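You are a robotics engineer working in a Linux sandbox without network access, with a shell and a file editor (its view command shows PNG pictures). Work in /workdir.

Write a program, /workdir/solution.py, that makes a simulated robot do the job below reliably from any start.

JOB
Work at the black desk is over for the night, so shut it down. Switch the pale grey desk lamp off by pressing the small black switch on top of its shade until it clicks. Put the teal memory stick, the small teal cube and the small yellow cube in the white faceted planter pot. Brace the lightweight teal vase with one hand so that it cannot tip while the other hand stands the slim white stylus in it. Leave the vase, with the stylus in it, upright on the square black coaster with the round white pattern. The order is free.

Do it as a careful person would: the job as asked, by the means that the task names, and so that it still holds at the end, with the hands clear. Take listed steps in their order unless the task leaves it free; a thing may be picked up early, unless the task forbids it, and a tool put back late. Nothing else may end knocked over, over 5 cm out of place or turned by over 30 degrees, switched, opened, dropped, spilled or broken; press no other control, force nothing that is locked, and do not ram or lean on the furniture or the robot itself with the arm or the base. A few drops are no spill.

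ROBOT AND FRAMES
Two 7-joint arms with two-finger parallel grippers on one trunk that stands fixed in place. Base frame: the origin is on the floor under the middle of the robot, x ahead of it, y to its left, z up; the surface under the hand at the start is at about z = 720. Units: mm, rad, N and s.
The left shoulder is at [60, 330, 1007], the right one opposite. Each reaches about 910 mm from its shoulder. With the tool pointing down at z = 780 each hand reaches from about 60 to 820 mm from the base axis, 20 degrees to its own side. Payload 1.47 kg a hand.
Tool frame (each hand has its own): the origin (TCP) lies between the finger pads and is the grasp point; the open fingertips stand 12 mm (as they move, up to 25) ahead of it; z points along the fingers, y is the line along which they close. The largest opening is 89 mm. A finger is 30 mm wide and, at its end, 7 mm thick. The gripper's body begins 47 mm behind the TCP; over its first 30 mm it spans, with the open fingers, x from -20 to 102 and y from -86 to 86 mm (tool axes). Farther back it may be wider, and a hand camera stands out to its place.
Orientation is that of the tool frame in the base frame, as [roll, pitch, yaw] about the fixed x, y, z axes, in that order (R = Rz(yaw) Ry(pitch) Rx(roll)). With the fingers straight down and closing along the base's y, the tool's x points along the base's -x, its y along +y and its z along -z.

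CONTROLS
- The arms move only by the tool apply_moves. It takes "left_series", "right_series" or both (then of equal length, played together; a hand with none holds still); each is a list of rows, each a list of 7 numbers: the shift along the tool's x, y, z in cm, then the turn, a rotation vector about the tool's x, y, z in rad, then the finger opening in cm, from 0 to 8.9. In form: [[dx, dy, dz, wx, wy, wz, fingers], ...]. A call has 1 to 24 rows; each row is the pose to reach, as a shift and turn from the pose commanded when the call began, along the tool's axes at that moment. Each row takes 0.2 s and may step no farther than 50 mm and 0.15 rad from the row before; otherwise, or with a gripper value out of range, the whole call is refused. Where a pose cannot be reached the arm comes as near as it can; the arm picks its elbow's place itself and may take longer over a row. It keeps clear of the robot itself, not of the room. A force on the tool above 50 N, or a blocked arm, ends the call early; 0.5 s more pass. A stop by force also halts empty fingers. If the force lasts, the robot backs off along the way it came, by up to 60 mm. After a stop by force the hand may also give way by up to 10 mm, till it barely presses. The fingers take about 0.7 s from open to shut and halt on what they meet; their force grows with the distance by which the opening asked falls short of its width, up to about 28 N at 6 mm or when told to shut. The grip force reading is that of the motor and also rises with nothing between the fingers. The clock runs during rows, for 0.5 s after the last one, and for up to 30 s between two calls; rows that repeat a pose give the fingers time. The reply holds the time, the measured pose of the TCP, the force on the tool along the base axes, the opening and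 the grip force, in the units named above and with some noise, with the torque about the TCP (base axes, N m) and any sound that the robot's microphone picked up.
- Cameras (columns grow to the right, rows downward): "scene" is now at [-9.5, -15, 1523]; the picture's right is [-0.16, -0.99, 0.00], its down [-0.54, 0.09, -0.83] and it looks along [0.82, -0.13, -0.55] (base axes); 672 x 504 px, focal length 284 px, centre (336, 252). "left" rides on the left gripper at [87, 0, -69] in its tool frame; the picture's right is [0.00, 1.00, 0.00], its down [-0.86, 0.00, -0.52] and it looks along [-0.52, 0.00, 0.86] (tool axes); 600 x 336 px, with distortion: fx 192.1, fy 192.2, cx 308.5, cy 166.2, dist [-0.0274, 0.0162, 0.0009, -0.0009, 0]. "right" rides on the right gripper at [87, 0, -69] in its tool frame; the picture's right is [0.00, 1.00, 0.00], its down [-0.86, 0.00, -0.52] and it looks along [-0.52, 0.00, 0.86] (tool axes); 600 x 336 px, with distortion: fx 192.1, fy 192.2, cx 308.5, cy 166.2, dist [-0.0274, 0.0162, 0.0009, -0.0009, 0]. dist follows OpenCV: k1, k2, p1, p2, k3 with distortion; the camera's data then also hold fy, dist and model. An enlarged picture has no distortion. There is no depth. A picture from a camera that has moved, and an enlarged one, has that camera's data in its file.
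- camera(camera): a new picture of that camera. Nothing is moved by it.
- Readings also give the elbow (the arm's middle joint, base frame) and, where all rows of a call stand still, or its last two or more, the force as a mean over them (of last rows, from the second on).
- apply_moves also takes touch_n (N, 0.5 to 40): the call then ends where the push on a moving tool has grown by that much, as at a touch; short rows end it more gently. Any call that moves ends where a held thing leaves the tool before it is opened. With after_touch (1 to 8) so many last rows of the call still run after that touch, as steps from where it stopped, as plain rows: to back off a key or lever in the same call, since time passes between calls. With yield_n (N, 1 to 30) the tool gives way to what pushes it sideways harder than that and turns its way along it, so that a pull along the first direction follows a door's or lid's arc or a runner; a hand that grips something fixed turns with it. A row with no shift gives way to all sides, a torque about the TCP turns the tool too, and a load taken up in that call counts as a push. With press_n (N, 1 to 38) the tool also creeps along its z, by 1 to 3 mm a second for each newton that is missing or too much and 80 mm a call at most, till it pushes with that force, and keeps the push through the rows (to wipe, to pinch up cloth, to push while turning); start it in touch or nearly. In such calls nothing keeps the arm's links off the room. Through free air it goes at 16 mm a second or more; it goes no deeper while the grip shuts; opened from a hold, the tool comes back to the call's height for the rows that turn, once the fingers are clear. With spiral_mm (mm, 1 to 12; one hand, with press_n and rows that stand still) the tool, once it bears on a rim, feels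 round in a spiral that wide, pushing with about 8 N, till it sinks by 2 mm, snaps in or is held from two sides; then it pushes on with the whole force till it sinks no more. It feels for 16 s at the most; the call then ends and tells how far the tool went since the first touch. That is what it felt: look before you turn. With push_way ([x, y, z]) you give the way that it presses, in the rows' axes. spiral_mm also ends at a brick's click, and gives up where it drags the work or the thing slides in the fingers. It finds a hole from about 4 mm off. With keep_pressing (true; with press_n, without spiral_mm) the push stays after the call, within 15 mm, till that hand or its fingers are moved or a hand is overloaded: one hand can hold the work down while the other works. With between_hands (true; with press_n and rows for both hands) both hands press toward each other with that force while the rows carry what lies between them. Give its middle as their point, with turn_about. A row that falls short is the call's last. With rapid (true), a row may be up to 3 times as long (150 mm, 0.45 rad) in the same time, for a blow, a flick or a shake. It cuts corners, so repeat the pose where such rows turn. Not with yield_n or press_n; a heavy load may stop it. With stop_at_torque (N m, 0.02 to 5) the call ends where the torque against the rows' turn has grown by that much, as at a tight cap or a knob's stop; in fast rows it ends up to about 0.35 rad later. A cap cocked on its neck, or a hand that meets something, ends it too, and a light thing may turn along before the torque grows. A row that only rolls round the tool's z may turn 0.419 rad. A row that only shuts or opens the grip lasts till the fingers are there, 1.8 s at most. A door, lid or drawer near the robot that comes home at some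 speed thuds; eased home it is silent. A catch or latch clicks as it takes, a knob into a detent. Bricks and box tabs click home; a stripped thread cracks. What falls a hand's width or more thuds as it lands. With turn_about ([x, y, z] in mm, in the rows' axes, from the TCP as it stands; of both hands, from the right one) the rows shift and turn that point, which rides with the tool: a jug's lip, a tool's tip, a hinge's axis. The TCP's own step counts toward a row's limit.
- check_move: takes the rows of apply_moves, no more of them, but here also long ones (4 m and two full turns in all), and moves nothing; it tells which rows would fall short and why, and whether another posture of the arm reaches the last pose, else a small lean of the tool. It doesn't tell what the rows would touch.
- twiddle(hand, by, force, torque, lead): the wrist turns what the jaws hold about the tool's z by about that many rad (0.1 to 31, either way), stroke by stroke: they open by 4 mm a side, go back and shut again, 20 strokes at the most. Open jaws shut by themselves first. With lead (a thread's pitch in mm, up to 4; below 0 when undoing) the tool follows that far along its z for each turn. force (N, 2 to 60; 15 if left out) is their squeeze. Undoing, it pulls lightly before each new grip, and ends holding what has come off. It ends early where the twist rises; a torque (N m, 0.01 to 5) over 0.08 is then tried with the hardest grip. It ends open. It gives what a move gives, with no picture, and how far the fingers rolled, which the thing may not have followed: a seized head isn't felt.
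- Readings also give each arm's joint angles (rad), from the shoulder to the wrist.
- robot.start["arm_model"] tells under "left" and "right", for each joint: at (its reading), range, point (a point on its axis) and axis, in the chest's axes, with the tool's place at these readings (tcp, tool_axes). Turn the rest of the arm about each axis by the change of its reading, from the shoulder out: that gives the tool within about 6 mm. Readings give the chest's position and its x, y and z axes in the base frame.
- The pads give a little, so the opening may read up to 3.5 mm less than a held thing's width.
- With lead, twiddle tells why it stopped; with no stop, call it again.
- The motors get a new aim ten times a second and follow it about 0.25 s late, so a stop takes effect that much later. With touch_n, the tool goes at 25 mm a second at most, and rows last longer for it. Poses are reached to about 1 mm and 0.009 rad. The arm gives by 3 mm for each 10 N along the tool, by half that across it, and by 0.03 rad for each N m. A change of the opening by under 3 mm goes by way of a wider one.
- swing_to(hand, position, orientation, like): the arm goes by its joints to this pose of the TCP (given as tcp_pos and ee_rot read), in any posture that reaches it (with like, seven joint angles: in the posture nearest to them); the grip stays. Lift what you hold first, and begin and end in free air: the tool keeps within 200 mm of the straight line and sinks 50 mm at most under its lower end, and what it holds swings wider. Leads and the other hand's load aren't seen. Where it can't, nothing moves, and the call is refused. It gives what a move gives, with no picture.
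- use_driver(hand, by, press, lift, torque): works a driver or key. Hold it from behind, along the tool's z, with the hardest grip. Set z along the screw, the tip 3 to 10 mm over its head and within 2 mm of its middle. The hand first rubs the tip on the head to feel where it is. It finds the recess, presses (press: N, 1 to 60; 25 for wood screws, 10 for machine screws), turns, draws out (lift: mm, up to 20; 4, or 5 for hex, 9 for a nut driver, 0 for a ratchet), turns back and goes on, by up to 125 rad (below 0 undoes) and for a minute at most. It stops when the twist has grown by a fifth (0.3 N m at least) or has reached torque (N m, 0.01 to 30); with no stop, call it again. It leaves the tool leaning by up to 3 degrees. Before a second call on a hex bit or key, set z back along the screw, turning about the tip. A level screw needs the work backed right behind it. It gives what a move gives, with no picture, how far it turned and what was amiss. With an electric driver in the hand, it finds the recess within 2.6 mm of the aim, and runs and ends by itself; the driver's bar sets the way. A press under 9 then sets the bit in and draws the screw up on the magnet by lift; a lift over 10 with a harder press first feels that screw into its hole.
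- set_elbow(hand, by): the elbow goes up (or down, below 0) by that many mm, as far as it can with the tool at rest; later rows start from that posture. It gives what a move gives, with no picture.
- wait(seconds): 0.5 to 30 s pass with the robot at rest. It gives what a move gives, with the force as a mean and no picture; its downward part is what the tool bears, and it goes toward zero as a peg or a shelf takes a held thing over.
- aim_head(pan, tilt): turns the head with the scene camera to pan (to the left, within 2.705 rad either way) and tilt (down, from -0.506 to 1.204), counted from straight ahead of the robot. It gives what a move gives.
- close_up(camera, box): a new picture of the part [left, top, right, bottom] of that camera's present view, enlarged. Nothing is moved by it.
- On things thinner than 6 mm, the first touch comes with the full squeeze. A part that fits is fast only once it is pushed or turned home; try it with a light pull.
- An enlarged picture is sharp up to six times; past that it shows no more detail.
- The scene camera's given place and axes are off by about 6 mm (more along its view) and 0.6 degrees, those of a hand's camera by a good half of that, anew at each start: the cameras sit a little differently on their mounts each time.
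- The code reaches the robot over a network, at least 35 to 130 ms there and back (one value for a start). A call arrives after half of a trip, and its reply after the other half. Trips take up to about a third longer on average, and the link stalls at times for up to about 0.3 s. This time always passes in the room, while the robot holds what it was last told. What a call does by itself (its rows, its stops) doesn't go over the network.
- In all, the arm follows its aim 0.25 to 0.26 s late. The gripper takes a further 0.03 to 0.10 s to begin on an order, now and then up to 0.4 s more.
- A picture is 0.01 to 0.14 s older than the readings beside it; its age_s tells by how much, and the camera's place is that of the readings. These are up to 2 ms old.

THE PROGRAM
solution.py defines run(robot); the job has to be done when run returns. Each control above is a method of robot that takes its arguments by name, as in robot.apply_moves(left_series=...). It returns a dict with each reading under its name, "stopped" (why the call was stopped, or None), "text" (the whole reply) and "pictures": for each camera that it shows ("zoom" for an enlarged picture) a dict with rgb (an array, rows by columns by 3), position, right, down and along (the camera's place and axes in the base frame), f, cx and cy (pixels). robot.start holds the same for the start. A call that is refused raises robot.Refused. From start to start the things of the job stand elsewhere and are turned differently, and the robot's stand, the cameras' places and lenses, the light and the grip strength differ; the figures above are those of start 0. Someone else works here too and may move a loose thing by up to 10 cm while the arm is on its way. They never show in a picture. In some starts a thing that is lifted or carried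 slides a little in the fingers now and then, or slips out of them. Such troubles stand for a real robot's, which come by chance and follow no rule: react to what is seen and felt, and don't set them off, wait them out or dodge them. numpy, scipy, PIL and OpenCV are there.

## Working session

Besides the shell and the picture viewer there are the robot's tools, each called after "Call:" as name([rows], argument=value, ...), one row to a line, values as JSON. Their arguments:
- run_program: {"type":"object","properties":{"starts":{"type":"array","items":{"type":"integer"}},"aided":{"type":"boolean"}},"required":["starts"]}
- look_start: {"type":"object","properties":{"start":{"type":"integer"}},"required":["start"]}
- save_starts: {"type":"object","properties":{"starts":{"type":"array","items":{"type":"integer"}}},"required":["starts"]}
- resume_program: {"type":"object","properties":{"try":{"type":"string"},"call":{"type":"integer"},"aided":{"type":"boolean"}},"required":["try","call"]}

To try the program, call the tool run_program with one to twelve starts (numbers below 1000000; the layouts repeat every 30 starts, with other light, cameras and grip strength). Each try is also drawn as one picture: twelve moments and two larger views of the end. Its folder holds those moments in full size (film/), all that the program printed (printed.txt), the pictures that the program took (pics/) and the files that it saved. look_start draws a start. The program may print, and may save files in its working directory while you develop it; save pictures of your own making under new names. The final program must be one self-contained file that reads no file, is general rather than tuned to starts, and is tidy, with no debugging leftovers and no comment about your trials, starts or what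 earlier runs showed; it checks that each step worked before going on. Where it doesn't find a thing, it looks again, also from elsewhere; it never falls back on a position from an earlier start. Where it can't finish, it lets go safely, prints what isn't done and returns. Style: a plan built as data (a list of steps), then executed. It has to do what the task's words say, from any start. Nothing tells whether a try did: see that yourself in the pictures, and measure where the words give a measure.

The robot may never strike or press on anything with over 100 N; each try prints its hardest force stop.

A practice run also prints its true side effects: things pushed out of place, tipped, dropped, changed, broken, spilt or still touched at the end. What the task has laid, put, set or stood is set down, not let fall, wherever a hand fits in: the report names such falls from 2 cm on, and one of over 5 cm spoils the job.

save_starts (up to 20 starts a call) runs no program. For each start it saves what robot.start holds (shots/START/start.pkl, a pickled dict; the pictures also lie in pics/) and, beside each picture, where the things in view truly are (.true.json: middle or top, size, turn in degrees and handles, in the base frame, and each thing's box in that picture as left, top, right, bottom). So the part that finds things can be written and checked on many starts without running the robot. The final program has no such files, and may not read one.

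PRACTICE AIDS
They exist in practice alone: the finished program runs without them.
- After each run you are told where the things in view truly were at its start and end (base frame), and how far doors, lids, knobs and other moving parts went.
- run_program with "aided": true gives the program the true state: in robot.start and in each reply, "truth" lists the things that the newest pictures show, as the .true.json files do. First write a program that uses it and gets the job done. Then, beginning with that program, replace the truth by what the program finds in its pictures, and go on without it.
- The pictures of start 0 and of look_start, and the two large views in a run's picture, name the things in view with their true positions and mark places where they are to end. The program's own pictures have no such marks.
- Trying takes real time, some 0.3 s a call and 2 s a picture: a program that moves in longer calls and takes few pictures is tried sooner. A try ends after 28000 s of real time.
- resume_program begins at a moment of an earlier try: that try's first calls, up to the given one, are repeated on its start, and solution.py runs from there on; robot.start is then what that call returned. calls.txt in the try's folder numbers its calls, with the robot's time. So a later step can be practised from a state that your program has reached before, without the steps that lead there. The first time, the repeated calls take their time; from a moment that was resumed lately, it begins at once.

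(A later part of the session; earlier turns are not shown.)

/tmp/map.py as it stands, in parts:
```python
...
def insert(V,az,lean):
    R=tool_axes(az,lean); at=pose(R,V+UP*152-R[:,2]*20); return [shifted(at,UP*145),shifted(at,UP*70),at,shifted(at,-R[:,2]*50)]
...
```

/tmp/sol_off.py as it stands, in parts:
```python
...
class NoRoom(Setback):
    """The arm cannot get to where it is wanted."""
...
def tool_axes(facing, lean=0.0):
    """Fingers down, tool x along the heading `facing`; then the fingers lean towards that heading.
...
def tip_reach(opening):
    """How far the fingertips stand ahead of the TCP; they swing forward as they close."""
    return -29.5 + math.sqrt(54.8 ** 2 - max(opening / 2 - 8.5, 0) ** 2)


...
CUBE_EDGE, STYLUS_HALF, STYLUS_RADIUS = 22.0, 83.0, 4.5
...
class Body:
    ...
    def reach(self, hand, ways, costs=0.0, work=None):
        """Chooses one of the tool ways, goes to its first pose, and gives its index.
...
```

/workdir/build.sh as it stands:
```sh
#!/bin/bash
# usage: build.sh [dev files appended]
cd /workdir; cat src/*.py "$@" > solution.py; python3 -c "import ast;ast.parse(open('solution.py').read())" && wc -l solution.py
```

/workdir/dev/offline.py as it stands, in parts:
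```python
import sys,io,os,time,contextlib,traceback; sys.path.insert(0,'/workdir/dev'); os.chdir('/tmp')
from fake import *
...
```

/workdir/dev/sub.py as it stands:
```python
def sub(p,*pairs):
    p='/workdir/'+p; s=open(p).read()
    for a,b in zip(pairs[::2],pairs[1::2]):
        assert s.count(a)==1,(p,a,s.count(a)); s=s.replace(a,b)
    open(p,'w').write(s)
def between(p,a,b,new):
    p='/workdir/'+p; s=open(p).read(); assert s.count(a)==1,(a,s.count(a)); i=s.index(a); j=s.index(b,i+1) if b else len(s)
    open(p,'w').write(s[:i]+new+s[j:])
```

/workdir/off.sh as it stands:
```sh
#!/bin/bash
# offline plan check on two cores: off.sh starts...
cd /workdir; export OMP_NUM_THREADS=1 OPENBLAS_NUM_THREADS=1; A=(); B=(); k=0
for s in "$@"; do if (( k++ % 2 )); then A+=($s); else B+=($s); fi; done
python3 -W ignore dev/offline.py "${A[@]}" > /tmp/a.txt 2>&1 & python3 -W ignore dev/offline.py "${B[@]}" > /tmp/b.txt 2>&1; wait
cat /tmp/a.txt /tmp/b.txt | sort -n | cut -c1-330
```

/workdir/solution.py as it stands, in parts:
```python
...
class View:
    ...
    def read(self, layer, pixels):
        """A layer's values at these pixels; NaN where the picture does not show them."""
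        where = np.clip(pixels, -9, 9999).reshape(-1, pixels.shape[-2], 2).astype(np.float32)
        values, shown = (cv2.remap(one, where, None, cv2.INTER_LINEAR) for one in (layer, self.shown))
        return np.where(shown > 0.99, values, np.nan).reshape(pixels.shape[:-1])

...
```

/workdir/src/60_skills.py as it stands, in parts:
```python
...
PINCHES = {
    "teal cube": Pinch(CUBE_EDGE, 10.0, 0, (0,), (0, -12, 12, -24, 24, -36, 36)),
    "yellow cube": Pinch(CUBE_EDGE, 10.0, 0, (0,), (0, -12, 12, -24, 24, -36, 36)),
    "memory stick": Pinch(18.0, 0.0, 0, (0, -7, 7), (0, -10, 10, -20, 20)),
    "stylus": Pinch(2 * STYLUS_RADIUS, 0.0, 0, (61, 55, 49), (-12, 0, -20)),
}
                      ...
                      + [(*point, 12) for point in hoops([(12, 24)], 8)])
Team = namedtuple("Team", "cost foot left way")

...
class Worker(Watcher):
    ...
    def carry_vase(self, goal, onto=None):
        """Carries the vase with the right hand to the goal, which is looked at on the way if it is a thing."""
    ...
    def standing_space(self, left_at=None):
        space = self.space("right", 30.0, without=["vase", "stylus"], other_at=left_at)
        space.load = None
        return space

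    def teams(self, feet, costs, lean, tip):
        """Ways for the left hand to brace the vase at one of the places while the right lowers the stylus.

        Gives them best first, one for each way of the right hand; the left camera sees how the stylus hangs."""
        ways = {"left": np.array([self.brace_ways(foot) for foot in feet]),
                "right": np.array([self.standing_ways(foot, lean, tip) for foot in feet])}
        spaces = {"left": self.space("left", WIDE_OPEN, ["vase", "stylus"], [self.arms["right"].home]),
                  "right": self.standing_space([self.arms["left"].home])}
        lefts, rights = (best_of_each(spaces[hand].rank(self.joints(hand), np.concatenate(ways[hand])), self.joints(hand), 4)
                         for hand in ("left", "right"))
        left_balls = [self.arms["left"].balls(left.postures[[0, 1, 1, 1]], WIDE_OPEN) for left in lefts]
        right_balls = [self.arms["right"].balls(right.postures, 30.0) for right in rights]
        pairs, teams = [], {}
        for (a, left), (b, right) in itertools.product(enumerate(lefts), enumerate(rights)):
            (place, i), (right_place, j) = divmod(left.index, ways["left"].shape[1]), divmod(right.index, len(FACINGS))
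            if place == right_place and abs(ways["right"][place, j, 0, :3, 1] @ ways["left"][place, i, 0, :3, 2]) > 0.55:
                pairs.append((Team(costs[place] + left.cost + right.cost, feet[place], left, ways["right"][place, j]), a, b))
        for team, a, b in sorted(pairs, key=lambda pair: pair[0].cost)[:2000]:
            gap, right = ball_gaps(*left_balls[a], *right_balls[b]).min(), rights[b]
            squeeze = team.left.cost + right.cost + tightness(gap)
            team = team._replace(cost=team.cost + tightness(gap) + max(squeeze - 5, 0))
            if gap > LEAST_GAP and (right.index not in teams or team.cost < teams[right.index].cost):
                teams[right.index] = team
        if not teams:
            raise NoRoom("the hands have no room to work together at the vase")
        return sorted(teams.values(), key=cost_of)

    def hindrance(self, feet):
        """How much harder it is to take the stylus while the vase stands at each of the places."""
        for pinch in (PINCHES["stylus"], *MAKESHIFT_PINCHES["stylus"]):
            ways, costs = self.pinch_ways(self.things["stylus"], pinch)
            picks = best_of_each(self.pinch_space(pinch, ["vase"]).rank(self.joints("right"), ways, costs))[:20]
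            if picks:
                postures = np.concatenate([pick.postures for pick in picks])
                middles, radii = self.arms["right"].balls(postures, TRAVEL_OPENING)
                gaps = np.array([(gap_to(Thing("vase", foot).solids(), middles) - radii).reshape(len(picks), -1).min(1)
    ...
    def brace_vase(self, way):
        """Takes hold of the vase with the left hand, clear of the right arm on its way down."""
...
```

```bash
cd /workdir && for i in $(seq 112); do pgrep -f dev/offline.py >/dev/null || break; sleep 5; done; cat /tmp/a.txt /tmp/b.txt | sort -n | cut -c1-300
```

```text
0 ok sim 208 cpu 46 calls 129 swings 0 {'drag': 32, 'gap': 17, 'lead': -4, 'strain': 0, 'tall': 43, 'arm': 36, 'C': 34, 'S': 2} short 0 ['[545. -75. 720.]'] []
1 ok sim 263 cpu 79 calls 169 swings 0 {'drag': 0, 'gap': -4, 'lead': 6, 'strain': 0, 'tall': 23, 'arm': 81, 'C': 13, 'S': 30} short 0 ['', '[ 425. -200.  720.]', '', '[355. -60. 720.]'] ['Setback: the hands cannot both get to the vase.']
2 ok sim 196 cpu 63 calls 130 swings 0 {'drag': 0, 'gap': 10, 'lead': 11, 'strain': 1, 'tall': 23, 'arm': 99, 'C': 0, 'S': 135} short 0 ['[ 285. -130.  720.]'] []
3 ok sim 195 cpu 71 calls 128 swings 2 {'drag': 0, 'gap': 17, 'lead': 12, 'strain': 0, 'tall': 43, 'arm': 93, 'C': 0, 'S': 14} short 0 ['[ 440. -145.  720.]'] []
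4 ok sim 184 cpu 46 calls 116 swings 0 {'drag': 46, 'gap': 4, 'lead': -23, 'strain': 1, 'tall': 41, 'arm': 26, 'C': 43, 'S': 100} short 0 [] ['Setback: the right hand has no room to take the yellow cube.']
5 ok sim 194 cpu 51 calls 128 swings 0 {'drag': 0, 'gap': 10, 'lead': 7, 'strain': 0, 'tall': 20, 'arm': 88, 'C': 37, 'S': 6} short 0 ['[ 440. -110.  720.]'] []
6 ok sim 198 cpu 41 calls 126 swings 0 {'drag': 0, 'gap': 18, 'lead': 5, 'strain': 0, 'tall': 40, 'arm': 92, 'C': 0, 'S': 2} short 0 ['[475. -10. 720.]'] []
7 ok sim 192 cpu 61 calls 130 swings 2 {'drag': 0, 'gap': -3, 'lead': 39, 'strain': 0, 'tall': 41, 'arm': 95, 'C': 56, 'S': 84} short 0 ['[370. -45. 720.]'] []
8 ok sim 187 cpu 66 calls 126 swings 0 {'drag': 0, 'gap': 15, 'lead': 25, 'strain': 0, 'tall': 44, 'arm': 71, 'C': 0, 'S': 114} short 0 ['[ 440. -130.  720.]'] []
9 ok sim 206 cpu 59 calls 134 swings 0 {'drag': 0, 'gap': 23, 'lead': 17, 'strain': 0, 'tall': 35, 'arm': 89, 'C': 26, 'S': 72} short 0 ['[320. -95. 720.]'] []
10 ok sim 193 cpu 81 calls 128 swings 0 {'drag': 0, 'gap': 18, 'lead': 25, 'strain': 0, 'tall': 22, 'arm': 18, 'C': 43, 'S': 32} short 0 ['[ 475. -200.  720.]'] []
11 ok sim 204 cpu 57 calls 130 swings 0 {'drag': 12, 'gap': 11, 'lead': 1, 'strain': 1, 'tall': 41, 'arm': 79, 'C': 5, 'S': 8} short 0 ['[ 510. -215.  720.]'] []
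12 ok sim 204 cpu 78 calls 132 swings 1 {'drag': 0, 'gap': 17, 'lead': 6, 'strain': 0, 'tall': 33, 'arm': 95, 'C': 0, 'S': 92} short 0 ['[370. -45. 720.]'] []
13 ok sim 207 cpu 64 calls 132 swings 3 {'drag': 0, 'gap': 6, 'lead': -10, 'strain': 0, 'tall': 28, 'arm': 86, 'C': 28, 'S': 28} short 0 ['[355. -10. 720.]'] []
14 ok sim 196 cpu 63 calls 132 swings 2 {'drag': 0, 'gap': 13, 'lead': 5, 'strain': 0, 'tall': 32, 'arm': 68, 'C': 16, 'S': 4} short 0 ['[ 440. -345.  720.]'] []
15 ok sim 203 cpu 70 calls 133 swings 2 {'drag': 0, 'gap': 12, 'lead': 12, 'strain': 0, 'tall': 33, 'arm': 12, 'C': 47, 'S': 60} short 0 ['[ 475. -235.  720.]'] []
16 ok sim 206 cpu 70 calls 130 swings 0 {'drag': 0, 'gap': 15, 'lead': 8, 'strain': 0, 'tall': 34, 'arm': 99, 'C': 1, 'S': 32} short 0 ['[405. -95. 720.]'] []
17 ok sim 191 cpu 57 calls 127 swings 1 {'drag': 14, 'gap': 10, 'lead': -11, 'strain': 1, 'tall': 21, 'arm': 19, 'C': 3, 'S': 36} short 0 [''] []
18 ok sim 206 cpu 50 calls 129 swings 0 {'drag': 0, 'gap': 15, 'lead': 9, 'strain': 0, 'tall': 29, 'arm': 34, 'C': 29, 'S': 12} short 0 ['[390.  45. 720.]'] []
19 ok sim 205 cpu 64 calls 133 swings 0 {'drag': 10, 'gap': 6, 'lead': -10, 'strain': 0, 'tall': 28, 'arm': 30, 'C': 3, 'S': 43} short 0 ['[ 475. -185.  720.]'] []
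20 ok sim 221 cpu 83 calls 145 swings 1 {'drag': 0, 'gap': 6, 'lead': 28, 'strain': 1, 'tall': 32, 'arm': 99, 'C': 50, 'S': 130} short 0 ['', '[285. -60. 720.]'] []
21 ok sim 203 cpu 66 calls 128 swings 0 {'drag': 13, 'gap': 21, 'lead': -11, 'strain': 0, 'tall': 31, 'arm': 35, 'C': 0, 'S': 64} short 0 ['[ 405. -110.  720.]'] []
22 ok sim 197 cpu 67 calls 129 swings 1 {'drag': 4, 'gap': 18, 'lead': 2, 'strain': 1, 'tall': 35, 'arm': 36, 'C': 11, 'S': 91} short 0 ['[ 320. -335.  720.]'] []
23 ok sim 206 cpu 68 calls 131 swings 0 {'drag': 36, 'gap': 8, 'lead': -12, 'strain': 0, 'tall': 25, 'arm': 45, 'C': 66, 'S': 73} short 0 ['[320. -10. 720.]'] []
24 ok sim 196 cpu 63 calls 128 swings 0 {'drag': 0, 'gap': 14, 'lead': 12, 'strain': 0, 'tall': 23, 'arm': 98, 'C': 0, 'S': 99} short 0 ['[405. -60. 720.]'] []
25 ok sim 216 cpu 50 calls 131 swings 0 {'drag': 0, 'gap': 17, 'lead': 2, 'strain': 0, 'tall': 32, 'arm': 73, 'C': 29, 'S': 0} short 0 ['[495. -25. 720.]'] []
26 ok sim 196 cpu 63 calls 131 swings 2 {'drag': 0, 'gap': 7, 'lead': 2, 'strain': 0, 'tall': 19, 'arm': 99, 'C': 168, 'S': 46} short 0 ['[ 355. -110.  720.]'] []
27 ok sim 210 cpu 61 calls 134 swings 2 {'drag': 0, 'gap': 14, 'lead': 12, 'strain': 0, 'tall': 23, 'arm': 26, 'C': 28, 'S': 136} short 0 ['[285. -45. 720.]'] []
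28 ok sim 206 cpu 53 calls 130 swings 2 {'drag': 26, 'gap': 16, 'lead': -4, 'strain': 0, 'tall': 47, 'arm': 43, 'C': 40, 'S': 7} short 0 ['[495. -25. 720.]'] []
29 ok sim 190 cpu 48 calls 128 swings 0 {'drag': 41, 'gap': -18, 'lead': -16, 'strain': 0, 'tall': 29, 'arm': 36, 'C': 58, 'S': 22} short 0 ['[ 442. -442.  720.]'] []
```

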